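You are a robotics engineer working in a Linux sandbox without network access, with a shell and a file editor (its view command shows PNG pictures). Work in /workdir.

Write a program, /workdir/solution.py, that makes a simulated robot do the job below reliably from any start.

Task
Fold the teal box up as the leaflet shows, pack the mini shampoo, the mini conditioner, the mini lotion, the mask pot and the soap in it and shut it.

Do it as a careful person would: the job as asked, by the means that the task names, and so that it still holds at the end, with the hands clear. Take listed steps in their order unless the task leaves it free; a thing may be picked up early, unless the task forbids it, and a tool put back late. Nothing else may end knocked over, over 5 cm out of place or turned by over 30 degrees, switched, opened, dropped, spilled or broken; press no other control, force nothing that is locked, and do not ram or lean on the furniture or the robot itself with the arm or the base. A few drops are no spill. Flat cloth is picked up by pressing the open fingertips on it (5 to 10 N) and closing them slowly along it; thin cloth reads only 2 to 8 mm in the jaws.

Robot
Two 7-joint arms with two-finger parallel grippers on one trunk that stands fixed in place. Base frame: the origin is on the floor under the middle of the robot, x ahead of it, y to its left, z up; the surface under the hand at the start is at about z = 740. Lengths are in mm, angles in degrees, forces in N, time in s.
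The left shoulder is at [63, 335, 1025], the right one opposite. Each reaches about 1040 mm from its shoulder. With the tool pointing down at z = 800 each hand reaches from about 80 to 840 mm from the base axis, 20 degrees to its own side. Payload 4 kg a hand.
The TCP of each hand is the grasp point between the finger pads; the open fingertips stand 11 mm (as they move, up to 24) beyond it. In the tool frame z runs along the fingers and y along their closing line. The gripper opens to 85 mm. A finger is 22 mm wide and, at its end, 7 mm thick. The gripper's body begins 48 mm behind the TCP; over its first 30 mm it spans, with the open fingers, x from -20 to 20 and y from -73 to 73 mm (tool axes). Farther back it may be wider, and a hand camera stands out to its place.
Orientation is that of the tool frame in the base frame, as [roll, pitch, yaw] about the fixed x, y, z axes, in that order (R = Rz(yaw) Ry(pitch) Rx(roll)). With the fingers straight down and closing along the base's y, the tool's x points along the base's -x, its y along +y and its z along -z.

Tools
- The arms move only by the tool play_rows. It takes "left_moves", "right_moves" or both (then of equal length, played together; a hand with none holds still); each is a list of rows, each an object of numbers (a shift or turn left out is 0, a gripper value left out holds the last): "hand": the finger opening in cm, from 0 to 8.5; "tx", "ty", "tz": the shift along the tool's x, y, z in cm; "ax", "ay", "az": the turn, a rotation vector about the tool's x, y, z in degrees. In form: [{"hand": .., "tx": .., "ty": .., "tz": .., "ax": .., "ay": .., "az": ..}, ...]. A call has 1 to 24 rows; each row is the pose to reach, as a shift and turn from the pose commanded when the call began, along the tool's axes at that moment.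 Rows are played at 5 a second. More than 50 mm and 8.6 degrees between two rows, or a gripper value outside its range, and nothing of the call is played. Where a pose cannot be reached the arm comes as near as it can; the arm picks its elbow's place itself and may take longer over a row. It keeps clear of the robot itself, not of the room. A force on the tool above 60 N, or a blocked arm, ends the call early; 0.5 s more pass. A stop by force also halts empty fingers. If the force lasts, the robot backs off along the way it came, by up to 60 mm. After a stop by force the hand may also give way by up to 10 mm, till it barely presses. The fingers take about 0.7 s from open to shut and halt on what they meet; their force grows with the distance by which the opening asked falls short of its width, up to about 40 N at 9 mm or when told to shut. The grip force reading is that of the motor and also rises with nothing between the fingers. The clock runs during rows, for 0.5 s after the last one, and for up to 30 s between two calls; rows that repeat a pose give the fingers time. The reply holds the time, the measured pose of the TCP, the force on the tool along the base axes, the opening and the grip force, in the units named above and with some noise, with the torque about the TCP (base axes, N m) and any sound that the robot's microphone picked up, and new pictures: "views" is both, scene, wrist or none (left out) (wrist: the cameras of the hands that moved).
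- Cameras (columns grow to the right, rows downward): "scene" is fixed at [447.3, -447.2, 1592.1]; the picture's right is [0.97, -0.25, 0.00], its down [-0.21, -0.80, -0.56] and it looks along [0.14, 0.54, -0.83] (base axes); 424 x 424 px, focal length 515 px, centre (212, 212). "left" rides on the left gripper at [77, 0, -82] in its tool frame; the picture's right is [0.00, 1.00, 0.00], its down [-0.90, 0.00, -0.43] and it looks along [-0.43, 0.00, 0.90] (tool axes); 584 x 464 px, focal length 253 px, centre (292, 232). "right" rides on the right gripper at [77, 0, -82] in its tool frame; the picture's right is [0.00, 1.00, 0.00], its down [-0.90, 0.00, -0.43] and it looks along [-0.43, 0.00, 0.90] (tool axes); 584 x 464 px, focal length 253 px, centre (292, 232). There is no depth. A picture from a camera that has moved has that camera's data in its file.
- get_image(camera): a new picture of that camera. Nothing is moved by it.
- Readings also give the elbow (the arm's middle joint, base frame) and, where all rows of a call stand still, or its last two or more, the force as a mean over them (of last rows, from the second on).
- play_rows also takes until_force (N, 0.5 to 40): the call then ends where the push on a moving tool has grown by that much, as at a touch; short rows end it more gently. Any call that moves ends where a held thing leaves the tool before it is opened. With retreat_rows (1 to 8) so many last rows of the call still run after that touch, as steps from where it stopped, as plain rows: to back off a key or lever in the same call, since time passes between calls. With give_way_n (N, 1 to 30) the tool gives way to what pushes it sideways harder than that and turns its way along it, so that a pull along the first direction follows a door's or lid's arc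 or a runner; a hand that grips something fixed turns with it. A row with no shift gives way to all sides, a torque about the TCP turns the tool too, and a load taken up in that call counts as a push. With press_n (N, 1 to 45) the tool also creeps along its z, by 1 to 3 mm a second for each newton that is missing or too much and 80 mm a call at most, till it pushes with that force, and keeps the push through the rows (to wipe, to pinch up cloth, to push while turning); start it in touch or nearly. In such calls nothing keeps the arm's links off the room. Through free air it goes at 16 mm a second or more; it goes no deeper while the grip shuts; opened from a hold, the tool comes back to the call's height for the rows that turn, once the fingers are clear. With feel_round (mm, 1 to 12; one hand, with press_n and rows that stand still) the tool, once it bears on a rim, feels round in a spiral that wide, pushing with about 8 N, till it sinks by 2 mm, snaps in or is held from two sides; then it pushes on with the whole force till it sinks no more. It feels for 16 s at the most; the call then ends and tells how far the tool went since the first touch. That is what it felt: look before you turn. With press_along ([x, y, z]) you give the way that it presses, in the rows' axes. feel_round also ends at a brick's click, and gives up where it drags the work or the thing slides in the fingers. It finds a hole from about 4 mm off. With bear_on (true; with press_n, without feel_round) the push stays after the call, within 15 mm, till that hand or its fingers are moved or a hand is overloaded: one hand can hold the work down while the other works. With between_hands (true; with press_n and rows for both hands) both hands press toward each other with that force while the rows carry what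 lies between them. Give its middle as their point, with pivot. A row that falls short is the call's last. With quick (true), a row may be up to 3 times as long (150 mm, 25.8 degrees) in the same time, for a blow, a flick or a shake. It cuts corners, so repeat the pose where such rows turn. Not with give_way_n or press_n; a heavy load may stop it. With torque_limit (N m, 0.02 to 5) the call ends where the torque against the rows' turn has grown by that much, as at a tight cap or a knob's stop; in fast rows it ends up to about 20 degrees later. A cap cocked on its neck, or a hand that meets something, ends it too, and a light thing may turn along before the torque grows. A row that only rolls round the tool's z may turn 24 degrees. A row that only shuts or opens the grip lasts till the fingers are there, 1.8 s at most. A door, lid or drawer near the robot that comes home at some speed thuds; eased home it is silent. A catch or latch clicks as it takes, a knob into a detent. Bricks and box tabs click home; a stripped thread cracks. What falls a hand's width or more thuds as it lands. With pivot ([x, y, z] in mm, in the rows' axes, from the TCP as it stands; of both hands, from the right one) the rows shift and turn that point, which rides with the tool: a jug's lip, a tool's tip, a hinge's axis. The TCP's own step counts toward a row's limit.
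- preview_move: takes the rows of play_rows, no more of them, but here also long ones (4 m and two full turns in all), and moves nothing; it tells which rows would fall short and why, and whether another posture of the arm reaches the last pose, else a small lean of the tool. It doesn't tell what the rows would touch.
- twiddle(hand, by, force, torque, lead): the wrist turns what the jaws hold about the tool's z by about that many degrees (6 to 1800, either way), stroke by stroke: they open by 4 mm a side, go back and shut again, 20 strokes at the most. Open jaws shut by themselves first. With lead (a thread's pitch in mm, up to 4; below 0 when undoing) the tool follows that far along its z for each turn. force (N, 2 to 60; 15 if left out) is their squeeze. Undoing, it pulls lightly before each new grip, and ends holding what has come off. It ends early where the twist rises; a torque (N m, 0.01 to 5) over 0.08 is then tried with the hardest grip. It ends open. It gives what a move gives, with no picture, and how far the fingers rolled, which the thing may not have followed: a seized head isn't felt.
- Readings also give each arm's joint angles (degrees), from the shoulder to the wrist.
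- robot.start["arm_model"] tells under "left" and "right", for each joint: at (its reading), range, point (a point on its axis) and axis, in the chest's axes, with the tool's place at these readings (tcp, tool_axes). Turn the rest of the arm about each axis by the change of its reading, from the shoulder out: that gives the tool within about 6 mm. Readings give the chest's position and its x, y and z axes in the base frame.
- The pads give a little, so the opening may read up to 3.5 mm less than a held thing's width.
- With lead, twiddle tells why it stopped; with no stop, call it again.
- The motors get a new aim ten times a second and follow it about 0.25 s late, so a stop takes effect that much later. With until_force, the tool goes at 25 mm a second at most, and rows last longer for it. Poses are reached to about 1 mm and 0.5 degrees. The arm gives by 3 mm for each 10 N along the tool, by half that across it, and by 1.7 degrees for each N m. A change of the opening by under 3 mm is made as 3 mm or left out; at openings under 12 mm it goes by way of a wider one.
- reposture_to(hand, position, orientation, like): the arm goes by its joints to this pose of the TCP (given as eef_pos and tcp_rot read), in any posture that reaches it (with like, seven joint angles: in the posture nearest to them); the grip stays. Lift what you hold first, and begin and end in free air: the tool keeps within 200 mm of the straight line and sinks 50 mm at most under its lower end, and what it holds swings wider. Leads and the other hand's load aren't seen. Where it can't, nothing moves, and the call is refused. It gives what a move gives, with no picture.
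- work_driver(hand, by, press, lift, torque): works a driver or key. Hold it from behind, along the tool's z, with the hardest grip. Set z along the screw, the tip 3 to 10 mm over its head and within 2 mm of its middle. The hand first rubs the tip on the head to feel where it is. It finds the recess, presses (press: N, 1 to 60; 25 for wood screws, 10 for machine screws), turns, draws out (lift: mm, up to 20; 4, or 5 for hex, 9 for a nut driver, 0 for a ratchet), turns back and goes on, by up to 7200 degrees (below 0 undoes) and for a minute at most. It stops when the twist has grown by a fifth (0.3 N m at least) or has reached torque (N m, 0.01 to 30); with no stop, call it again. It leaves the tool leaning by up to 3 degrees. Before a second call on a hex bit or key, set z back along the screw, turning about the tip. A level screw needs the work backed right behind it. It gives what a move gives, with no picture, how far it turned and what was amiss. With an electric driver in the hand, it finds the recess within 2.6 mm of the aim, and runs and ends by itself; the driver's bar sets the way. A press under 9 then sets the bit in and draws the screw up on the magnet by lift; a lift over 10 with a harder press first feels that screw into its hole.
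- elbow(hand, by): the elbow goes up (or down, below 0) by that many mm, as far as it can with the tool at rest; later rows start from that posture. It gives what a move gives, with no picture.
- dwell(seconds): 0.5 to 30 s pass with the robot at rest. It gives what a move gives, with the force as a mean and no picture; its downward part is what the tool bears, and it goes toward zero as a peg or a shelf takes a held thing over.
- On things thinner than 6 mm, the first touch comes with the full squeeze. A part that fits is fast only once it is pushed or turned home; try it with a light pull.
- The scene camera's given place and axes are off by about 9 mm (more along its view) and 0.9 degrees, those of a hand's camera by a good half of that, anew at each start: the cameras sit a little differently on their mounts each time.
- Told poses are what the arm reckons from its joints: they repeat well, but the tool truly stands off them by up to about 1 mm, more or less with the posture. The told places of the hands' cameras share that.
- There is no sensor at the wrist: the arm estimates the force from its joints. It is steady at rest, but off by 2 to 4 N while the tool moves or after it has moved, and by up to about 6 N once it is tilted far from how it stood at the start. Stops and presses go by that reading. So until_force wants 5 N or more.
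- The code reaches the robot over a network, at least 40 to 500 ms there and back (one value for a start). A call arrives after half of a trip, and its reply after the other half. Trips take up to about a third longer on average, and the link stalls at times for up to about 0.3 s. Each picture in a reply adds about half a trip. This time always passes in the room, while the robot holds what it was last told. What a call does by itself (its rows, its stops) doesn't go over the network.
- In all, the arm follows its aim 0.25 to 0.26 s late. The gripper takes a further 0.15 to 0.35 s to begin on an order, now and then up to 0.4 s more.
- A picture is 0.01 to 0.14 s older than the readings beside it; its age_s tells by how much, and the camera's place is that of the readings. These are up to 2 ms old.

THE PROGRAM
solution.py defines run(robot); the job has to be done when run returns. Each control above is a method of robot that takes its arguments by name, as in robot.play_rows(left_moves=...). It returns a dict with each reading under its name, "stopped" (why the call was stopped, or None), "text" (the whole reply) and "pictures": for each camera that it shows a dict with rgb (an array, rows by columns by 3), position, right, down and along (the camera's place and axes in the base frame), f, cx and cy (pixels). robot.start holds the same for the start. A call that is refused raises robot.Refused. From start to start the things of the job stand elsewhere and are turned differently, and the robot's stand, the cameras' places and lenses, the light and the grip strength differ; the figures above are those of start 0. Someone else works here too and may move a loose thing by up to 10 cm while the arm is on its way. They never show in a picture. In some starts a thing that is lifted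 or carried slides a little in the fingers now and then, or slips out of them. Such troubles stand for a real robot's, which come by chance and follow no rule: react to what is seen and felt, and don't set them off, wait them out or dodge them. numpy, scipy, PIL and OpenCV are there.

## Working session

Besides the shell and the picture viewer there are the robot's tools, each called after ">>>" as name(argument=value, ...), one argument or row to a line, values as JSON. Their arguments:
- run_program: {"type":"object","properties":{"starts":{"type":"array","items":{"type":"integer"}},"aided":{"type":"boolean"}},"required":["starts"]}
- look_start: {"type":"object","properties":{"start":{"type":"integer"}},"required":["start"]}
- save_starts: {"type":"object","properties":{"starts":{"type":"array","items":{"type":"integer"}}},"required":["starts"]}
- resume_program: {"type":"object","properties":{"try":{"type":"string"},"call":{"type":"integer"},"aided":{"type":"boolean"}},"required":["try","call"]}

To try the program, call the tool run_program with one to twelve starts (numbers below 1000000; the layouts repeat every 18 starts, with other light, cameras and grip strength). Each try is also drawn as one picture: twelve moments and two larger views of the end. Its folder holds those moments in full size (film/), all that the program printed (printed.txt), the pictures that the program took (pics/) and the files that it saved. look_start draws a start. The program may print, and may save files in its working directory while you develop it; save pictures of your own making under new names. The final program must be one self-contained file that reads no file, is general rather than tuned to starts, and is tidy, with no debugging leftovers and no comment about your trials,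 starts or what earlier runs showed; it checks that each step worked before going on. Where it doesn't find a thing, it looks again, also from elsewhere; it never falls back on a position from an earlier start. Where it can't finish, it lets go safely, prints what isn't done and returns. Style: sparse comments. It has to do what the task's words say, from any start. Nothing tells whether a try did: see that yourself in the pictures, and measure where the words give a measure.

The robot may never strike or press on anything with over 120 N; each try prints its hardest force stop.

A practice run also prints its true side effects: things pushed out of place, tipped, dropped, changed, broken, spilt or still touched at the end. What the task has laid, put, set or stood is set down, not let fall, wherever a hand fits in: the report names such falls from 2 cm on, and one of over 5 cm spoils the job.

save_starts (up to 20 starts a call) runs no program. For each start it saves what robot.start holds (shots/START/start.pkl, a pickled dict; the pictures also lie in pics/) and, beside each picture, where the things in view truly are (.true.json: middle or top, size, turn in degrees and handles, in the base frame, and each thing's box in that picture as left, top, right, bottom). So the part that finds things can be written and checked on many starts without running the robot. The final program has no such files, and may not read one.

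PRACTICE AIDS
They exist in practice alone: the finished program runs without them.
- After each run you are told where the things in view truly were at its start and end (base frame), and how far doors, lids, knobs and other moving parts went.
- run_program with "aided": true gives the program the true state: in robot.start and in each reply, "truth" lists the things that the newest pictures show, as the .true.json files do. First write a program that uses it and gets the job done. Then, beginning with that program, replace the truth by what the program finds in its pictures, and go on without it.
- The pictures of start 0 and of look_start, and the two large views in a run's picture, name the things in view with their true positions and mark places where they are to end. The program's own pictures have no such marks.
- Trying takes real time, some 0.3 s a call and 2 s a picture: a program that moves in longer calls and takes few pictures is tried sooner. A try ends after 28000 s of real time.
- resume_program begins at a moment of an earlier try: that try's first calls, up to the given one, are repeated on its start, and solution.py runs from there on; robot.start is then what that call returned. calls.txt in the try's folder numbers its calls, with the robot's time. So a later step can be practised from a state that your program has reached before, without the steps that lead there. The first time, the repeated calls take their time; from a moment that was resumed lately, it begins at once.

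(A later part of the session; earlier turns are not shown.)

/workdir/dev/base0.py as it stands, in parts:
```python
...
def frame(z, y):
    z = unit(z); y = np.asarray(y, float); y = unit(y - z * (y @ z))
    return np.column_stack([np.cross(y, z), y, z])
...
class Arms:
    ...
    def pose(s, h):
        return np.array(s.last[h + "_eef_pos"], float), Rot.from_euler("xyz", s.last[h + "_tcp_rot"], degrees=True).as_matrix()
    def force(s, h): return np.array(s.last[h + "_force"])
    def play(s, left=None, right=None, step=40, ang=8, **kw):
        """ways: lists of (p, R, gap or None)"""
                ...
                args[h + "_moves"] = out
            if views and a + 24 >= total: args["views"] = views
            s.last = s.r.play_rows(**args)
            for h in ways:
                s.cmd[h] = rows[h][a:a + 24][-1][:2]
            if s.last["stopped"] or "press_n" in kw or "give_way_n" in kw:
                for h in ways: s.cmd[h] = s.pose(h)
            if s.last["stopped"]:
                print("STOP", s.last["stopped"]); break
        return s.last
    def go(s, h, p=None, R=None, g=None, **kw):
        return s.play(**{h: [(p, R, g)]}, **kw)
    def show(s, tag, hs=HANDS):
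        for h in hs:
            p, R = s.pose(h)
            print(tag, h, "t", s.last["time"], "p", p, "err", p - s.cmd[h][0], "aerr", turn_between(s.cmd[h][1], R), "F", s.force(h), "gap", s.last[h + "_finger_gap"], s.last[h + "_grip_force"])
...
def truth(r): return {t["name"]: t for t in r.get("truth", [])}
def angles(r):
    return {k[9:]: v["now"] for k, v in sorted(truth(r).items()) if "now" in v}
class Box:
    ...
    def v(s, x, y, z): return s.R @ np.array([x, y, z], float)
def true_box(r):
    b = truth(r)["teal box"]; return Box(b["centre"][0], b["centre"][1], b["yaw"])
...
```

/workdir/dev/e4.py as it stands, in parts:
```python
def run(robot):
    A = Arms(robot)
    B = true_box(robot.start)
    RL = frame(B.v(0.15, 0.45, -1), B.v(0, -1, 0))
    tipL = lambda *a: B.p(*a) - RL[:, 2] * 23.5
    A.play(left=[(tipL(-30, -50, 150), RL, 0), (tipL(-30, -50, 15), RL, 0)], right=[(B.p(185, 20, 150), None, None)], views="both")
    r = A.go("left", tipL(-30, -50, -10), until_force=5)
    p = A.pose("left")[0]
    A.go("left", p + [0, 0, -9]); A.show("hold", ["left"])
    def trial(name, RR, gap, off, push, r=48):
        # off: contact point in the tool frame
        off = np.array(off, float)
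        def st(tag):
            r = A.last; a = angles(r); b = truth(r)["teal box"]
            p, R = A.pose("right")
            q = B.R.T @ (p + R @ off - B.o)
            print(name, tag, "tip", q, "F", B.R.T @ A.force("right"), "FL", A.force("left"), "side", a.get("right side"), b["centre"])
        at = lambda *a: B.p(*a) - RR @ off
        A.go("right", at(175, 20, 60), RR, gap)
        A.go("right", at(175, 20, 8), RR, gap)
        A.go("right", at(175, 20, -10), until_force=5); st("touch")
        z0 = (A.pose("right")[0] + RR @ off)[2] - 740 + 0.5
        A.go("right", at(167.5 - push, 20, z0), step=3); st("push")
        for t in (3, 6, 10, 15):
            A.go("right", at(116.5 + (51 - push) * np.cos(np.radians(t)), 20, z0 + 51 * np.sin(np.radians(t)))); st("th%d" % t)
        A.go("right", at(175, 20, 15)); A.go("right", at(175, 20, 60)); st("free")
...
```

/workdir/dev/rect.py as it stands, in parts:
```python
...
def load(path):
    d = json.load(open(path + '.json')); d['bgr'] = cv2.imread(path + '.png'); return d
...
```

>>> run_program(
  starts=[1],
  aided=true,
)

```text
start 1: the program ran to its end; ended at 44 s after 34 calls; force stops 0; side effects: gift pack is still touched; picture: runs/006_start1/film.png
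truly, at the start (base frame, mm): teal box middle [515.0, -22.0, 741.0], turned 178.0 degrees; mini shampoo middle [609.0, 354.0, 750.0], turned 163.0 degrees; teal box inside top [515.0, -23.0, 743.0], turned 178.0 degrees; mini conditioner middle [510.0, 297.0, 750.0], turned 169.0 degrees; mini lotion middle [466.0, -476.0, 750.0], turned -17.0 degrees; mask pot middle [331.0, 176.0, 751.0], turned 122.0 degrees; soap middle [395.0, -389.0, 750.0], turned -13.0 degrees; teal box lid middle [507.0, -221.0, 741.0], turned to 0.0 degrees (shut 90.0, open 0.0); teal box back wall middle [511.0, -124.0, 741.0], turned to -0.0 degrees (shut 90.0, open 0.0); teal box lid flap middle [503.0, -313.0, 741.0], turned to 0.0 degrees (shut 90.0, open 0.0); teal box inner wall middle [521.0, 138.0, 741.0], turned to -0.0 degrees (shut 90.0, open 0.0); teal box right lid wing middle [375.0, -219.0, 741.0], turned to 0.0 degrees (shut 90.0, open 0.0); teal box left lid wing middle [638.0, -229.0, 741.0], turned to 0.0 degrees (shut 90.0, open 0.0); teal box wall top middle [520.0, 110.0, 741.0], turned to -0.0 degrees (shut 90.0, open 0.0); teal box right back ear middle [369.0, -118.0, 741.0], turned to 0.0 degrees (shut 90.0, open 0.0); teal box left back ear middle [653.0, -129.0, 741.0], turned to 0.0 degrees (shut 90.0, open 0.0)
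truly, at the end (base frame, mm): teal box middle [521.0, -22.0, 741.0], turned 178.0 degrees; mini shampoo middle [609.0, 354.0, 750.0], turned 163.0 degrees; teal box inside top [521.0, -24.0, 743.0], turned 178.0 degrees; mini lotion middle [466.0, -476.0, 750.0], turned -17.0 degrees; mask pot middle [331.0, 176.0, 751.0], turned 122.0 degrees; soap middle [395.0, -389.0, 750.0], turned -13.0 degrees; teal box front wall middle [524.0, 80.0, 742.0], turned to 0.0 degrees (shut 90.0, open 0.0); teal box right side middle [379.0, -18.0, 742.0], turned to 1.0 degrees (shut 90.0, open 0.0); teal box wall top middle [525.0, 109.0, 742.0], turned to -0.0 degrees (shut 90.0, open 0.0); teal box inner wall middle [526.0, 137.0, 742.0], turned to -0.0 degrees (shut 90.0, open 0.0); teal box right back ear middle [376.0, -120.0, 742.0], turned to 0.0 degrees (shut 90.0, open 0.0); teal box left front ear middle [666.0, 76.0, 742.0], turned to 0.0 degrees (shut 90.0, open 0.0); teal box left side middle [663.0, -26.0, 742.0], turned to 0.0 degrees (shut 90.0, open 0.0); teal box right front ear middle [382.0, 85.0, 742.0], turned to 0.0 degrees (shut 90.0, open 0.0); teal box back wall middle [518.0, -124.0, 741.0], turned to 0.0 degrees (shut 90.0, open 0.0); teal box right lid wing middle [383.0, -221.0, 742.0], turned to 0.0 degrees (shut 90.0, open 0.0)
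truly, parts that move: teal box lid turns from 90 (shut) to 0 (open) degrees: 0 at the start, 0 to 0 on the way, 0 at the end; teal box back wall turns from 90 (shut) to 0 (open) degrees: -0 at the start, -0 to -0 on the way, 0 at the end; teal box lid flap turns from 90 (shut) to 0 (open) degrees: 0 at the start, 0 to 0 on the way, 0 at the end; teal box inner wall turns from 90 (shut) to 0 (open) degrees: -0 at the start, -0 to -0 on the way, -0 at the end; teal box right lid wing turns from 90 (shut) to 0 (open) degrees: 0 at the start, 0 to 0 on the way, 0 at the end; teal box left lid wing turns from 90 (shut) to 0 (open) degrees: 0 at the start, 0 to 0 on the way, 0 at the end; teal box wall top turns from 90 (shut) to 0 (open) degrees: -0 at the start, -0 to -0 on the way, -0 at the end; teal box right back ear turns from 90 (shut) to 0 (open) degrees: 0 at the start, 0 to 0 on the way, 0 at the end
[176.3  20.1   0.1] F [ 1.3 -0.5  0.7] FL [ 0.5 -0.3  0.7] side 0.0 [515.0, -22.0, 741.0]
side push tip [162.2  20.2  -0.4] F [3.1 0.8 1.4] FL [ 1.4 -0.2  1. ] side -0.0 [521.0, -22.0, 741.0]
side th3 tip [161.7  20.    2.6] F [1.9 0.6 0. ] FL [ 1.5 -0.3  1. ] side 2.0 [521.0, -22.0, 741.0]
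side th6 tip [160.4  20.2   6. ] F [-0.2  0.7  0.3] FL [ 1.3 -0.3  1.2] side 1.1 [521.0, -22.0, 741.0]
side th10 tip [160.9  19.3   9.2] F [0.1 1.4 0.8] FL [ 1.3 -0.4  1.3] side 1.1 [521.0, -22.0, 741.0]
side th15 tip [159.8  19.7  13.3] F [0.7 0.8 0.2] FL [ 1.3 -0.4  1.4] side 1.1 [521.0, -22.0, 741.0]
side free tip [174.2  20.1  60.2] F [-0.3  0.5 -0.1] FL [ 1.1 -0.4  1.4] side 1.1 [521.0, -22.0, 741.0]
STOP stopped in row 1 (right hand): the force on the tool changed by as much as was asked; the commanded pose now lies on the row's line, as far along as the tool got
outer touch tip [174.3  20.3  -0.1] F [1.4 0.3 1.6] FL [ 0.3 -0.4 -0.2] side 1.1 [521.0, -22.0, 741.0]
outer push tip [162.3  20.    0.3] F [ 1.1  0.3 -0.1] FL [-0.5 -0.4 -0.4] side 1.1 [521.0, -22.0, 741.0]
outer th3 tip [162.2  19.4   2.7] F [ 0.6  0.1 -0.2] FL [-0.7 -0.5 -0.4] side 1.1 [521.0, -22.0, 741.0]
outer th6 tip [162.1  19.3   6.2] F [ 0.2  0.3 -0.1] FL [-0.8 -0.5 -0.5] side 1.1 [521.0, -22.0, 741.0]
outer th10 tip [161.3  19.7   9.4] F [ 0.3  0.1 -0.3] FL [-0.6 -0.5 -0.4] side 1.1 [521.0, -22.0, 741.0]
outer th15 tip [160.1  19.4  13.8] F [-0.1  0.1  0. ] FL [-0.6 -0.6 -0.3] side 1.1 [521.0, -22.0, 741.0]
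outer free tip [174.4  19.9  60.3] F [ 1.1 -0.4  0.2] FL [-0.4 -0.5 -0.5] side 1.0 [521.0, -22.0, 741.0]
STOP stopped in row 1 (right hand): the force on the tool changed by as much as was asked; the commanded pose now lies on the row's line, as far along as the tool got
inner touch tip [175.1  19.4  -0.2] F [-0.3  1.1  2. ] FL [-0.2 -0.5 -1.1] side 1.0 [521.0, -22.0, 741.0]
inner push tip [162.3  20.   -0. ] F [-0.1  0.1 -0.2] FL [-0.3 -0.4 -1.2] side 1.0 [521.0, -22.0, 741.0]
inner th3 tip [162.6  20.3   2.1] F [-0.4 -0.3 -0.6] FL [-0.2 -0.3 -1.3] side 1.0 [521.0, -22.0, 741.0]
inner th6 tip [161.4  19.8   5.5] F [-0.1 -0.5 -0.3] FL [-0.2 -0.3 -1.2] side 1.0 [521.0, -22.0, 741.0]
inner th10 tip [161.   19.9   9.2] F [ 0.2 -0.4 -0.4] FL [-0.2 -0.4 -1.2] side 1.0 [521.0, -22.0, 741.0]
inner th15 tip [160.2  20.   13.7] F [ 0.2 -0.6 -0.7] FL [-0.3 -0.3 -1.4] side 1.0 [521.0, -22.0, 741.0]
inner free tip [174.9  20.1  60.3] F [-0.1 -0.6 -1. ] FL [-0.2 -0.3 -1.2] side 1.0 [521.0, -22.0, 741.0]
```

```bash
cd /workdir/runs/006_start1; head -5 printed.txt | cut -c1-250; cat calls.txt | head -8; sed -n 1,1p ../005_start1/printed.txt
```

```text
STOP stopped in row 1 (left hand): the force on the tool changed by as much as was asked; the commanded pose now lies on the row's line, as far along as the tool got
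hold left t 5.6 p [550.5  36.5 767.3] err [ 0.3 -0.1  7.7] aerr [ 0.2 -0.1  0.2] F [-3.1  2.3 11.8] gap 0.0 22.1
STOP stopped in row 1 (right hand): the force on the tool changed by as much as was asked; the commanded pose now lies on the row's line, as far along as the tool got
side touch tip [176.3  20.1   0.1] F [ 1.3 -0.5  0.7] FL [ 0.5 -0.3  0.7] side 0.0 [515.0, -22.0, 741.0]
side push tip [162.2  20.2  -0.4] F [3.1 0.8 1.4] FL [ 1.4 -0.2  1. ] side -0.0 [521.0, -22.0, 741.0]
1 2.9 s play_rows
2 4.7 s play_rows
3 5.6 s play_rows
4 7.5 s play_rows
5 8.6 s play_rows
6 10.0 s play_rows
7 11.8 s play_rows
8 12.7 s play_rows
STOP stopped in row 1 (left hand): the force on the tool changed by as much as was asked; the commanded pose now lies on the row's line, as far along as the tool got
```

```bash
cd /workdir/dev && python3 - <<'EOF'
s=open('e4.py').read()
s=s.replace('''    p = A.pose("left")[0]
    A.go("left", p + [0, 0, -9]); A.show("hold", ["left"])''','''    A.play(left=[(None, None, None)] * 5, press_n=25, press_along=list(RL.T @ [0, 0, -1.]), bear_on=True); A.show("hold", ["left"])''')
s=s.replace('''        z0 = (A''','''        e = 167.5 + (B.R.T @ (np.array(truth(A.last)["teal box"]["centre"]) - B.o))[0]
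        z0 = (A''').replace("167.5 - push","e - push").replace("116.5 + (51","e - 51 + (51")
open('e4.py','w').write(s)
s=open('base0.py').read()
s=s.replace('''print("STOP", s.last["stopped"]); break''','''
                if "as much as was asked" not in s.last["stopped"]: print("STOP", s.last["stopped"])
                break'''.lstrip())
open('base0.py','w').write(s)
EOF
cat base0.py e4.py > ../solution.py; python3 -m py_compile ../solution.py
```

```text
(no output)
```

>>> run_program(
  starts=[1],
  aided=true,
)

```text
start 1: the program ran to its end; ended at 47 s after 34 calls; force stops 0; side effects: gift pack is still touched; picture: runs/007_start1/film.png
truly, at the start (base frame, mm): teal box middle [515.0, -22.0, 741.0], turned 178.0 degrees; mini shampoo middle [609.0, 354.0, 750.0], turned 163.0 degrees; teal box inside top [515.0, -23.0, 743.0], turned 178.0 degrees; mini conditioner middle [510.0, 297.0, 750.0], turned 169.0 degrees; mini lotion middle [466.0, -476.0, 750.0], turned -17.0 degrees; mask pot middle [331.0, 176.0, 751.0], turned 122.0 degrees; soap middle [395.0, -389.0, 750.0], turned -13.0 degrees; teal box lid middle [507.0, -221.0, 741.0], turned to 0.0 degrees (shut 90.0, open 0.0); teal box back wall middle [511.0, -124.0, 741.0], turned to -0.0 degrees (shut 90.0, open 0.0); teal box lid flap middle [503.0, -313.0, 741.0], turned to 0.0 degrees (shut 90.0, open 0.0); teal box inner wall middle [521.0, 138.0, 741.0], turned to -0.0 degrees (shut 90.0, open 0.0); teal box right lid wing middle [375.0, -219.0, 741.0], turned to 0.0 degrees (shut 90.0, open 0.0); teal box left lid wing middle [638.0, -229.0, 741.0], turned to 0.0 degrees (shut 90.0, open 0.0); teal box wall top middle [520.0, 110.0, 741.0], turned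 to -0.0 degrees (shut 90.0, open 0.0); teal box right back ear middle [369.0, -118.0, 741.0], turned to 0.0 degrees (shut 90.0, open 0.0); teal box left back ear middle [653.0, -129.0, 741.0], turned to 0.0 degrees (shut 90.0, open 0.0)
truly, at the end (base frame, mm): teal box middle [519.0, -25.0, 741.0], turned 178.0 degrees; mini shampoo middle [609.0, 354.0, 750.0], turned 163.0 degrees; teal box inside top [519.0, -26.0, 743.0], turned 178.0 degrees; mini conditioner middle [510.0, 297.0, 750.0], turned 169.0 degrees; mini lotion middle [466.0, -476.0, 750.0], turned -17.0 degrees; mask pot middle [331.0, 176.0, 751.0], turned 122.0 degrees; soap middle [395.0, -389.0, 750.0], turned -13.0 degrees; teal box front wall middle [522.0, 78.0, 741.0], turned to 0.0 degrees (shut 90.0, open 0.0); teal box right side middle [377.0, -21.0, 741.0], turned to 0.0 degrees (shut 90.0, open 0.0); teal box wall top middle [523.0, 107.0, 742.0], turned to -0.0 degrees (shut 90.0, open 0.0); teal box inner wall middle [524.0, 135.0, 742.0], turned to -0.0 degrees (shut 90.0, open 0.0); teal box right back ear middle [375.0, -122.0, 742.0], turned to 0.0 degrees (shut 90.0, open 0.0); teal box left front ear middle [664.0, 74.0, 742.0], turned to 0.0 degrees (shut 90.0, open 0.0); teal box left side middle [661.0, -28.0, 741.0], turned to 0.0 degrees (shut 90.0, open 0.0); teal box right front ear middle [380.0, 82.0, 742.0], turned to 0.0 degrees (shut 90.0, open 0.0); teal box back wall middle [517.0, -127.0, 741.0], turned to 0.0 degrees (shut 90.0, open 0.0)
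truly, parts that move: teal box lid turns from 90 (shut) to 0 (open) degrees: 0 at the start, 0 to 0 on the way, 0 at the end; teal box back wall turns from 90 (shut) to 0 (open) degrees: -0 at the start, -0 to -0 on the way, 0 at the end; teal box lid flap turns from 90 (shut) to 0 (open) degrees: 0 at the start, 0 to 0 on the way, 0 at the end; teal box inner wall turns from 90 (shut) to 0 (open) degrees: -0 at the start, -0 to -0 on the way, -0 at the end; teal box right lid wing turns from 90 (shut) to 0 (open) degrees: 0 at the start, 0 to 0 on the way, 0 at the end; teal box left lid wing turns from 90 (shut) to 0 (open) degrees: 0 at the start, 0 to 0 on the way, 0 at the end; teal box wall top turns from 90 (shut) to 0 (open) degrees: -0 at the start, -0 to -0 on the way, -0 at the end; teal box right back ear turns from 90 (shut) to 0 (open) degrees: 0 at the start, 0 to 0 on the way, 0 at the end
hold left t 6.4 p [550.6  36.5 767. ] err [0. 0. 0.] aerr [0. 0. 0.] F [-7.6  6.2 26.5] gap 0.0 22.4
side touch tip [175.7  20.1  -0.1] F [-0.   0.9  1.3] FL [-6.8  5.6 24.8] side 0.0 [515.0, -22.0, 741.0]
side push tip [165.6  20.7  -0.1] F [7.2 1.2 1.4] FL [-3.9  4.9 24.1] side -0.0 [517.0, -23.0, 741.0]
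side th3 tip [165.   21.2   1.7] F [ 6.4  0.9 -0.8] FL [-3.3  4.5 23.8] side 1.8 [517.0, -23.0, 741.0]
side th6 tip [164.9  21.5   3.7] F [ 6.4  1.2 -0.8] FL [-3.1  4.5 23.7] side 4.0 [518.0, -23.0, 741.0]
side th10 tip [164.4  21.1   8.2] F [ 5.5  0.7 -1.1] FL [-2.8  4.3 23.5] side 6.2 [518.0, -23.0, 741.0]
side th15 tip [160.8  19.9  13.7] F [ 1.6  0.3 -0.3] FL [-3.   4.5 23.7] side 0.3 [518.0, -23.0, 741.0]
side free tip [175.4  20.3  59.8] F [1.5 0.2 0.3] FL [-3.5  4.6 25.6] side 0.3 [518.0, -23.0, 741.0]
outer touch tip [175.2  20.3  -0.1] F [ 0.6 -0.3 -0.2] FL [-3.3  4.5 25.3] side 0.3 [518.0, -23.0, 741.0]
outer push tip [163.1  19.7  -0. ] F [6.1 0.1 0.3] FL [-3.1  4.3 25.2] side 0.1 [518.0, -23.0, 741.0]
outer th3 tip [162.8  19.9   2.2] F [ 5.6  0.3 -0.8] FL [-2.7  4.3 25. ] side 2.6 [518.0, -24.0, 741.0]
outer th6 tip [162.5  20.2   3.8] F [ 5.4  0.6 -1.4] FL [-2.7  4.  24.9] side 4.6 [518.0, -24.0, 741.0]
outer th10 tip [162.   20.5   7.3] F [ 5.2  0.3 -2.6] FL [-2.3  3.8 24.7] side 8.3 [518.0, -24.0, 741.0]
outer th15 tip [157.3  19.4  13.4] F [-0.2  1.  -1.2] FL [-2.5  3.7 24.9] side 0.0 [518.0, -24.0, 741.0]
outer free tip [174.   20.2  59.4] F [-0.5  0.1 -1. ] FL [-2.3  3.6 24.9] side 0.0 [519.0, -24.0, 741.0]
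inner touch tip [173.6  19.6  -0. ] F [0.4 0.2 1. ] FL [-2.2  3.5 24.7] side 0.0 [519.0, -24.0, 741.0]
inner push tip [163.   20.2   0.1] F [ 7.  -0.3  1.4] FL [-2.1  3.4 24.6] side -0.0 [519.0, -24.0, 741.0]
inner th3 tip [162.7  20.5   1.8] F [ 6.7 -0.4 -0.5] FL [-1.8  3.3 24.5] side 2.0 [519.0, -24.0, 741.0]
inner th6 tip [162.3  20.7   3.8] F [ 6.3 -0.9 -0.9] FL [-1.6  3.1 24.3] side 4.3 [519.0, -24.0, 741.0]
inner th10 tip [161.5  20.9   7.9] F [ 6.6 -0.8 -1.6] FL [-1.5  2.8 24.2] side 8.7 [519.0, -24.0, 741.0]
inner th15 tip [156.8  19.8  13. ] F [1.  0.3 0.5] FL [-1.3  2.9 24.2] side 0.0 [519.0, -24.0, 741.0]
inner free tip [175.4  20.6  60. ] F [-0.7 -0.6  0.1] FL [-1.2  2.7 24. ] side 0.0 [519.0, -25.0, 741.0]
```

```bash
cd /workdir/dev && cat > e5.py <<'EOF'
def run(robot):
    A = Arms(robot)
    B = true_box(robot.start)
    RL = frame(B.v(0.15, 0.3, -1), B.v(0, -1, 0))
    tipL = lambda *a: B.p(*a) - RL[:, 2] * 23.5
    A.play(left=[(tipL(-30, -50, 150), RL, 0), (tipL(-30, -50, 15), RL, 0)], right=[(B.p(185, 20, 150), None, None)], views="both")
    r = A.go("left", tipL(-30, -50, -10), until_force=5)
    A.play(left=[(None, None, None)] * 5, press_n=35, press_along=list(RL.T @ [0, 0, -1.]), bear_on=True); A.show("hold", ["left"])
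    def trial(name, RR, gap, off, N, ths):
        off = np.array(off, float)
        def st(tag):
            r = A.last; a = angles(r); b = truth(r)["teal box"]
            p, R = A.pose("right")
            q = B.R.T @ (p + R @ off - B.o)
            print(name, tag, "tip", q, "F", B.R.T @ A.force("right"), "FL", A.force("left"), "side", a.get("right side"), b["centre"])
        at = lambda *a: B.p(*a) - RR @ off
        e = 167.5 + (B.R.T @ (np.array(truth(A.last)["teal box"]["centre"]) - B.o))[0]
        A.go("right", at(e + 5, 20, 60), RR, gap)
        A.go("right", at(e + 5, 20, 8), RR, gap)
        A.go("right", at(e + 5, 20, -10), until_force=5); st("touch")
        z0 = (A.pose("right")[0] + RR @ off)[2] - 740
        A.go("right", at(e - 1, 20, z0), step=3); st("push")
        al = list(RR.T @ B.v(-1, 0, 0))
        A.play(right=[(None, None, None)] * 3, press_n=N, press_along=al); st("press")
        t0 = 0
        for t in ths:
            p = A.cmd["right"][0]
            d = 51 * B.v(np.cos(np.radians(t)) - np.cos(np.radians(t0)), 0, np.sin(np.radians(t)) - np.sin(np.radians(t0)))
            A.go("right", p + d, step=1.5, press_n=N, press_along=al); st("th%d" % t); t0 = t
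        A.go("right", A.pose("right")[0] + B.v(30, 0, 0), step=5); st("free")
        A.last = robot.dwell(seconds=10); st("later")
    trial("inner", frame(B.v(-0.1, 0, -1), B.v(-1, 0, 0)), 85, [0, -42.5, 11], 16, (5, 10, 15, 20, 25, 30, 40))
    A.go("right", views="both")
EOF
cat base0.py e5.py > ../solution.py
```

```text
(no output)
```

>>> run_program(
  starts=[1],
  aided=true,
)

```text
start 1: the program ran to its end; ended at 39 s after 18 calls; force stops 0; side effects: gift pack is still touched; picture: runs/008_start1/film.png
truly, at the start (base frame, mm): teal box middle [515.0, -22.0, 741.0], turned 178.0 degrees; mini shampoo middle [609.0, 354.0, 750.0], turned 163.0 degrees; teal box inside top [515.0, -23.0, 743.0], turned 178.0 degrees; mini conditioner middle [510.0, 297.0, 750.0], turned 169.0 degrees; mini lotion middle [466.0, -476.0, 750.0], turned -17.0 degrees; mask pot middle [331.0, 176.0, 751.0], turned 122.0 degrees; soap middle [395.0, -389.0, 750.0], turned -13.0 degrees; teal box lid middle [507.0, -221.0, 741.0], turned to 0.0 degrees (shut 90.0, open 0.0); teal box back wall middle [511.0, -124.0, 741.0], turned to -0.0 degrees (shut 90.0, open 0.0); teal box lid flap middle [503.0, -313.0, 741.0], turned to 0.0 degrees (shut 90.0, open 0.0); teal box inner wall middle [521.0, 138.0, 741.0], turned to -0.0 degrees (shut 90.0, open 0.0); teal box right lid wing middle [375.0, -219.0, 741.0], turned to 0.0 degrees (shut 90.0, open 0.0); teal box left lid wing middle [638.0, -229.0, 741.0], turned to 0.0 degrees (shut 90.0, open 0.0); teal box wall top middle [520.0, 110.0, 741.0], turned to -0.0 degrees (shut 90.0, open 0.0); teal box right back ear middle [369.0, -118.0, 741.0], turned to 0.0 degrees (shut 90.0, open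 0.0); teal box left back ear middle [653.0, -129.0, 741.0], turned to 0.0 degrees (shut 90.0, open 0.0)
truly, at the end (base frame, mm): teal box middle [525.0, -25.0, 741.0], turned 179.0 degrees; mini shampoo middle [609.0, 354.0, 750.0], turned 163.0 degrees; teal box inside top [525.0, -26.0, 743.0], turned 179.0 degrees; mini lotion middle [466.0, -476.0, 750.0], turned -17.0 degrees; mask pot middle [331.0, 176.0, 751.0], turned 122.0 degrees; soap middle [395.0, -389.0, 750.0], turned -13.0 degrees; teal box right side middle [384.0, -21.0, 749.0], turned to 16.4 degrees (shut 90.0, open 0.0); teal box front wall middle [527.0, 78.0, 741.0], turned to 0.0 degrees (shut 90.0, open 0.0); teal box wall top middle [528.0, 107.0, 742.0], turned to -0.0 degrees (shut 90.0, open 0.0); teal box right back ear middle [382.0, -123.0, 749.0], turned to 0.0 degrees (shut 90.0, open 0.0); teal box inner wall middle [529.0, 135.0, 742.0], turned to -0.0 degrees (shut 90.0, open 0.0); teal box left front ear middle [669.0, 75.0, 742.0], turned to 0.0 degrees (shut 90.0, open 0.0); teal box right front ear middle [387.0, 81.0, 749.0], turned to 0.0 degrees (shut 90.0, open 0.0); teal box left side middle [667.0, -28.0, 742.0], turned to 0.1 degrees (shut 90.0, open 0.0); teal box back wall middle [523.0, -127.0, 741.0], turned to 0.0 degrees (shut 90.0, open 0.0); teal box right lid wing middle [389.0, -224.0, 742.0], turned to 0.0 degrees (shut 90.0, open 0.0)
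truly, parts that move: teal box lid turns from 90 (shut) to 0 (open) degrees: 0 at the start, 0 to 0 on the way, 0 at the end; teal box back wall turns from 90 (shut) to 0 (open) degrees: -0 at the start, -0 to -0 on the way, 0 at the end; teal box lid flap turns from 90 (shut) to 0 (open) degrees: 0 at the start, 0 to 0 on the way, 0 at the end; teal box inner wall turns from 90 (shut) to 0 (open) degrees: -0 at the start, -0 to -0 on the way, -0 at the end; teal box right lid wing turns from 90 (shut) to 0 (open) degrees: 0 at the start, 0 to 0 on the way, 0 at the end; teal box left lid wing turns from 90 (shut) to 0 (open) degrees: 0 at the start, 0 to 0 on the way, 0 at the end; teal box wall top turns from 90 (shut) to 0 (open) degrees: -0 at the start, -0 to -0 on the way, -0 at the end; teal box right back ear turns from 90 (shut) to 0 (open) degrees: 0 at the start, 0 to 0 on the way, 0 at the end
hold left t 6.4 p [550.6  33.3 767.7] err [0. 0. 0.] aerr [0. 0. 0.] F [-10.3   8.1  35.1] gap 0.0 21.5
inner touch tip [173.2  19.6  -0.3] F [-0.3 -0.   1. ] FL [-8.9  7.  34.5] side 0.0 [515.0, -22.0, 741.0]
inner push tip [166.7  20.2  -0.4] F [ 1.9 -0.6  1.8] FL [-8.8  7.  34.4] side 0.0 [516.0, -22.0, 741.0]
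inner press tip [162.3  22.6  -0.3] F [10.6  3.5  3.4] FL [-4.2  5.3 33.5] side -0.0 [519.0, -24.0, 741.0]
inner th5 tip [159.5  23.8   2. ] F [12.9  3.2  0.1] FL [-2.3  4.3 33.8] side 2.4 [522.0, -24.0, 741.0]
inner th10 tip [158.   24.    5.9] F [14.1  4.  -0.1] FL [ 0.   3.3 32.9] side 7.0 [523.0, -24.0, 741.0]
inner th15 tip [156.4  24.5   9.8] F [14.5  3.1 -0.5] FL [-1.3  3.1 35. ] side 11.4 [524.0, -24.0, 741.0]
inner th20 tip [154.   24.7  14.5] F [14.3  3.3 -1. ] FL [ 0.8  3.5 34.1] side 16.9 [525.0, -25.0, 741.0]
inner th25 tip [152.2  24.7  19.3] F [14.2  3.8  0.5] FL [ 1.   3.6 34. ] side 22.8 [525.0, -25.0, 741.0]
inner th30 tip [149.8  24.9  24.5] F [14.7  4.4  2.4] FL [ 1.   3.5 33.9] side 29.2 [525.0, -25.0, 741.0]
inner th40 tip [143.   24.5  33.4] F [13.   4.6  4.6] FL [ 1.2  3.5 33.8] side 41.6 [525.0, -25.0, 741.0]
inner free tip [164.7  20.8  31.5] F [-0.9  0.9  0.4] FL [ 0.9  3.5 34.2] side 16.4 [525.0, -25.0, 741.0]
inner later tip [165.1  20.7  32. ] F [-1.   0.8  0.4] FL [ 0.9  3.5 34.3] side 16.4 [525.0, -25.0, 741.0]
```

```bash
cd /workdir; grep -h "left_joint\|left joints\|right_joint\|right joints\|left_eef\|left_tcp" runs/004_start1/printed.txt; python3 -c "
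import pickle
for i in (1,2,3,11):
    s=pickle.load(open(f'/workdir/shots/{i}/start.pkl','rb'))
    for h in ('left','right'): print(i,h,s[h+'_eef_pos'],s[h+'_joint angles'],s['arm_model'][h]['axis'][6], s['arm_model'][h]['axis'][0])
"
```

```text
left_eef_pos: [520.1, 37.4, 786.6]
left_tcp_rot: [-155.9, -8.7, 178.1]
left_joint angles: [-9.0, 62.8, -52.5, 86.3, 27.1, 46.7, 139.2]
right_joint angles: [23.9, 44.2, -34.4, 114.6, 43.8, 34.7, 89.8]
right joints allow a turn about the tool's z of: [360.0, -110.0]
left_eef_pos: [521.2, 35.0, 767.4]
left_tcp_rot: [-155.9, -8.2, 178.3]
left_joint angles: [-8.3, 64.3, -51.2, 86.8, 28.4, 44.1, 138.8]
right_joint angles: [23.9, 44.2, -34.3, 114.7, 43.8, 34.6, 89.8]
left joints allow a turn about the tool's z of: [60.0, -360.0]
1 left [484.7, 245.9, 1020.4] [-26.5, 29.2, -59.3, 87.7, 25.6, 77.5, 144.9] [0.0031, 0.0014, -1.0] [0.0, 0.0, -1.0]
1 right [504.6, -201.5, 1017.2] [-16.3, 31.9, -54.0, 82.3, 25.8, 78.9, 141.5] [0.0012, -0.0007, 1.0] [0.0, 0.0, 1.0]
2 left [491.1, 390.4, 983.2] [31.7, 28.5, 60.3, 94.7, -25.8, 72.1, -146.1] [0.0008, 0.0003, -1.0] [0.0, 0.0, -1.0]
2 right [534.1, -100.7, 1025.3] [10.4, 33.9, -28.9, 67.6, 15.8, 82.2, 142.9] [-0.0006, -0.0004, 1.0] [0.0, 0.0, 1.0]
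3 left [474.2, 265.5, 1030.7] [-32.5, 28.7, -64.3, 88.7, 26.1, 79.1, 146.0] [0.0006, -0.0002, -1.0] [0.0, 0.0, -1.0]
3 right [527.1, -130.8, 1031.7] [1.5, 33.2, -39.2, 71.0, 20.3, 82.5, 141.6] [0.0, -0.0021, 1.0] [0.0, 0.0, 1.0]
11 left [490.5, 422.0, 1082.4] [21.4, 21.7, 50.7, 79.7, -16.7, 86.3, -151.8] [-0.0004, -0.0001, -1.0] [0.0, 0.0, -1.0]
11 right [532.7, -106.3, 984.9] [7.5, 35.5, -32.1, 73.8, 18.5, 75.8, 140.8] [-0.0007, -0.0008, 1.0] [0.0, 0.0, 1.0]
```

```bash
cd /workdir/dev && cat > kin.py <<'EOF'
import numpy as np
import cv2
from scipy.spatial.transform import Rotation

HANDS = ("left", "right")
UP = np.array([0.0, 0.0, 1.0])


def unit(v):
    v = np.asarray(v, float)
    return v / np.linalg.norm(v)


def rot(axis, degrees):
    return cv2.Rodrigues(unit(axis) * np.radians(degrees))[0]


def rotvec(R):
    return np.degrees(Rotation.from_matrix(R).as_rotvec())


def from_rotvec(w):
    return cv2.Rodrigues(np.radians(np.asarray(w, float)))[0]


def wrap(degrees):
    return (degrees + 180.0) % 360.0 - 180.0


def tool_frame(along, camera):
    """Tool axes with the fingers along `along` and the camera on the side `camera`."""
    z = unit(along)
    x = unit(np.asarray(camera, float) - z * np.dot(camera, z))
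    return np.column_stack([x, np.cross(z, x), z])


def tip_length(gap):
    """How far the fingertips stand beyond the TCP at this opening."""
    return 11.2 + 0.885 * (np.sqrt(57.15 ** 2 - (gap / 2 - 4.9) ** 2) - 43.04)


class Chain:
    """Kinematics of one arm."""

    def __init__(self, model, chest, axes):
        axes = np.array(axes, float).T
        self.at = np.array(model["at"], float)
        self.range = np.array(model["range"], float)
        self.point = np.array(model["point"]) @ axes.T + chest
        self.axis = np.array([unit(axes @ a) for a in model["axis"]])
        self.tcp = axes @ model["tcp"] + chest
        self.tool = Rotation.from_matrix(axes @ np.array(model["tool_axes"]).T).as_matrix()

    def forward(self, q):
        R, t = np.eye(3), np.zeros(3)
        points, axes = np.zeros((7, 3)), np.zeros((7, 3))
        for i in range(7):
            points[i], axes[i] = R @ self.point[i] + t, R @ self.axis[i]
            turn = from_rotvec(axes[i] * (q[i] - self.at[i]))
            R, t = turn @ R, turn @ (t - points[i]) + points[i]
        return R @ self.tcp + t, R @ self.tool, points, axes

    def solve(self, p, R, q, rounds=40):
        """The joint angles nearest to q for a pose, limits aside, and the error left (mm)."""
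        q = np.array(q, float)
        for _ in range(rounds):
            p1, R1, points, axes = self.forward(q)
            e = np.r_[(p - p1) / 300.0, np.radians(rotvec(R @ R1.T))]
            size = np.linalg.norm(e)
            if size < 1e-3:
                break
            J = np.vstack([np.cross(axes, p1 - points).T / 300.0, axes.T])
            step = J.T @ np.linalg.solve(J @ J.T + 2e-3 * np.eye(6), e * min(1.0, 0.3 / size))
            q += np.degrees(step)
        return q, 300.0 * size

    def margin(self, q):
        return np.minimum(q - self.range[:, 0], self.range[:, 1] - q)
EOF
cat > t1.py <<'EOF'
from kin import *
import pickle
np.set_printoptions(precision=1, suppress=True, linewidth=200)
s=pickle.load(open('/workdir/shots/1/start.pkl','rb'))
C={h:Chain(s['arm_model'][h],np.array(s['chest position']),s['chest axes']) for h in HANDS}
print(C['left'].forward([-9.0, 62.8, -52.5, 86.3, 27.1, 46.7, 139.2])[0], "vs 520.1, 37.4, 786.6")
print(C['right'].forward([23.9, 44.2, -34.4, 114.6, 43.8, 34.7, 89.8])[0], "vs 329.3 -35.5 763.4")
R=Rotation.from_euler('xyz',[-155.9, -8.7, 178.1],degrees=True).as_matrix()
print(C['left'].solve(np.array([520.1, 37.4, 786.6]),R,s['left_joint angles']))
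print(C['right'].solve(np.array([329.3,-35.5,763.4]),tool_frame([0,0,-1],[-1,0.03,0]),s['right_joint angles']))
for h,sg in (('left',1),('right',-1)):
  for j3 in (-40,-20,0,20,40):
    for cam in ([0,-sg,0],[1,0,0]):
      q,e=C[h].solve(np.array([450,sg*250,950.]),tool_frame([0,0,-1],cam),[j3*.7,30,j3,90,0,70,0],100)
      print(h,cam,q,round(e,1),C[h].forward(q)[2][3])
EOF
python3 t1.py
```

```text
[520.2  37.5 786.3] vs 520.1, 37.4, 786.6
[329.8 -34.8 763.7] vs 329.3 -35.5 763.4
(array([ -9.4,  63.3, -53.6,  86.3,  28.5,  47. , 138.1]), np.float64(0.07234575100583235))
(array([ 23.8,  44.3, -34.6, 114.7,  44. ,  34.8,  89.8]), np.float64(0.1837140054699652))
left [0, -1, 0] [-27.7  28.6 -56.6 102.3  26.5  63.6  52.1] 0.0 [ 230.6  428.7 1396.6]
left [1, 0, 0] [-12.7  21.5 -32.4 102.8  13.2  59.5 -24.7] 0.0 [ 205.8  369.3 1417.6]
left [0, -1, 0] [-18.4  23.4 -40.9 102.6  17.4  60.5  61.1] 0.1 [ 212.6  388.1 1412.6]
left [1, 0, 0] [ -2.2  19.3 -18.  103.1   6.9  58.6 -18.4] 0.0 [ 197.   341.  1422.5]
left [0, -1, 0] [ -6.3  20.  -23.5 103.    9.1  58.9  69.3] 0.0 [ 199.9  351.3 1421.1]
left [1, 0, 0] [  9.9  18.2  -2.  103.6   0.7  58.3 -12.2] 0.0 [ 189.9  312.8 1424.6]
left [0, -1, 0] [  7.   18.3  -5.8 103.5   2.1  58.3  76.4] 0.0 [ 191.3  319.4 1424.4]
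left [1, 0, 0] [ 22.8  18.1  14.9 104.   -5.4  58.5  -5.8] 0.0 [ 184.3  283.8 1424.2]
left [0, -1, 0] [ 20.1  18.   11.3 104.   -4.1  58.4  82.8] 0.1 [ 185.2  290.1 1424.5]
left [1, 0, 0] [ 35.4  19.4  31.7 104.5 -11.7  59.4   0.8] 0.0 [ 180.   252.5 1420.6]
right [0, 1, 0] [-27.7  28.6 -56.6 102.3  26.5  63.6  52. ] 0.0 [ 230.7 -428.8 1396.7]
right [1, 0, 0] [-12.7  21.4 -32.4 102.8  13.2  59.5 -24.7] 0.0 [ 205.8 -369.4 1417.7]
right [0, 1, 0] [-18.4  23.4 -40.9 102.6  17.4  60.5  61.1] 0.1 [ 212.7 -388.1 1412.7]
right [1, 0, 0] [ -2.3  19.3 -18.  103.2   6.9  58.6 -18.4] 0.0 [ 197.1 -341.1 1422.6]
right [0, 1, 0] [ -6.3  20.  -23.5 103.    9.1  58.9  69.3] 0.0 [ 200.1 -351.4 1421.1]
right [1, 0, 0] [  9.9  18.1  -2.  103.6   0.7  58.3 -12.2] 0.0 [ 190.  -312.9 1424.7]
right [0, 1, 0] [  6.9  18.3  -5.8 103.5   2.1  58.3  76.4] 0.0 [ 191.5 -319.5 1424.5]
right [1, 0, 0] [ 22.8  18.1  14.9 104.1  -5.4  58.5  -5.8] 0.0 [ 184.3 -284.  1424.2]
right [0, 1, 0] [ 20.   18.   11.3 104.   -4.1  58.4  82.8] 0.1 [ 185.4 -290.2 1424.6]
right [1, 0, 0] [ 35.4  19.3  31.7 104.5 -11.7  59.4   0.8] 0.0 [ 180.  -252.7 1420.7]
```

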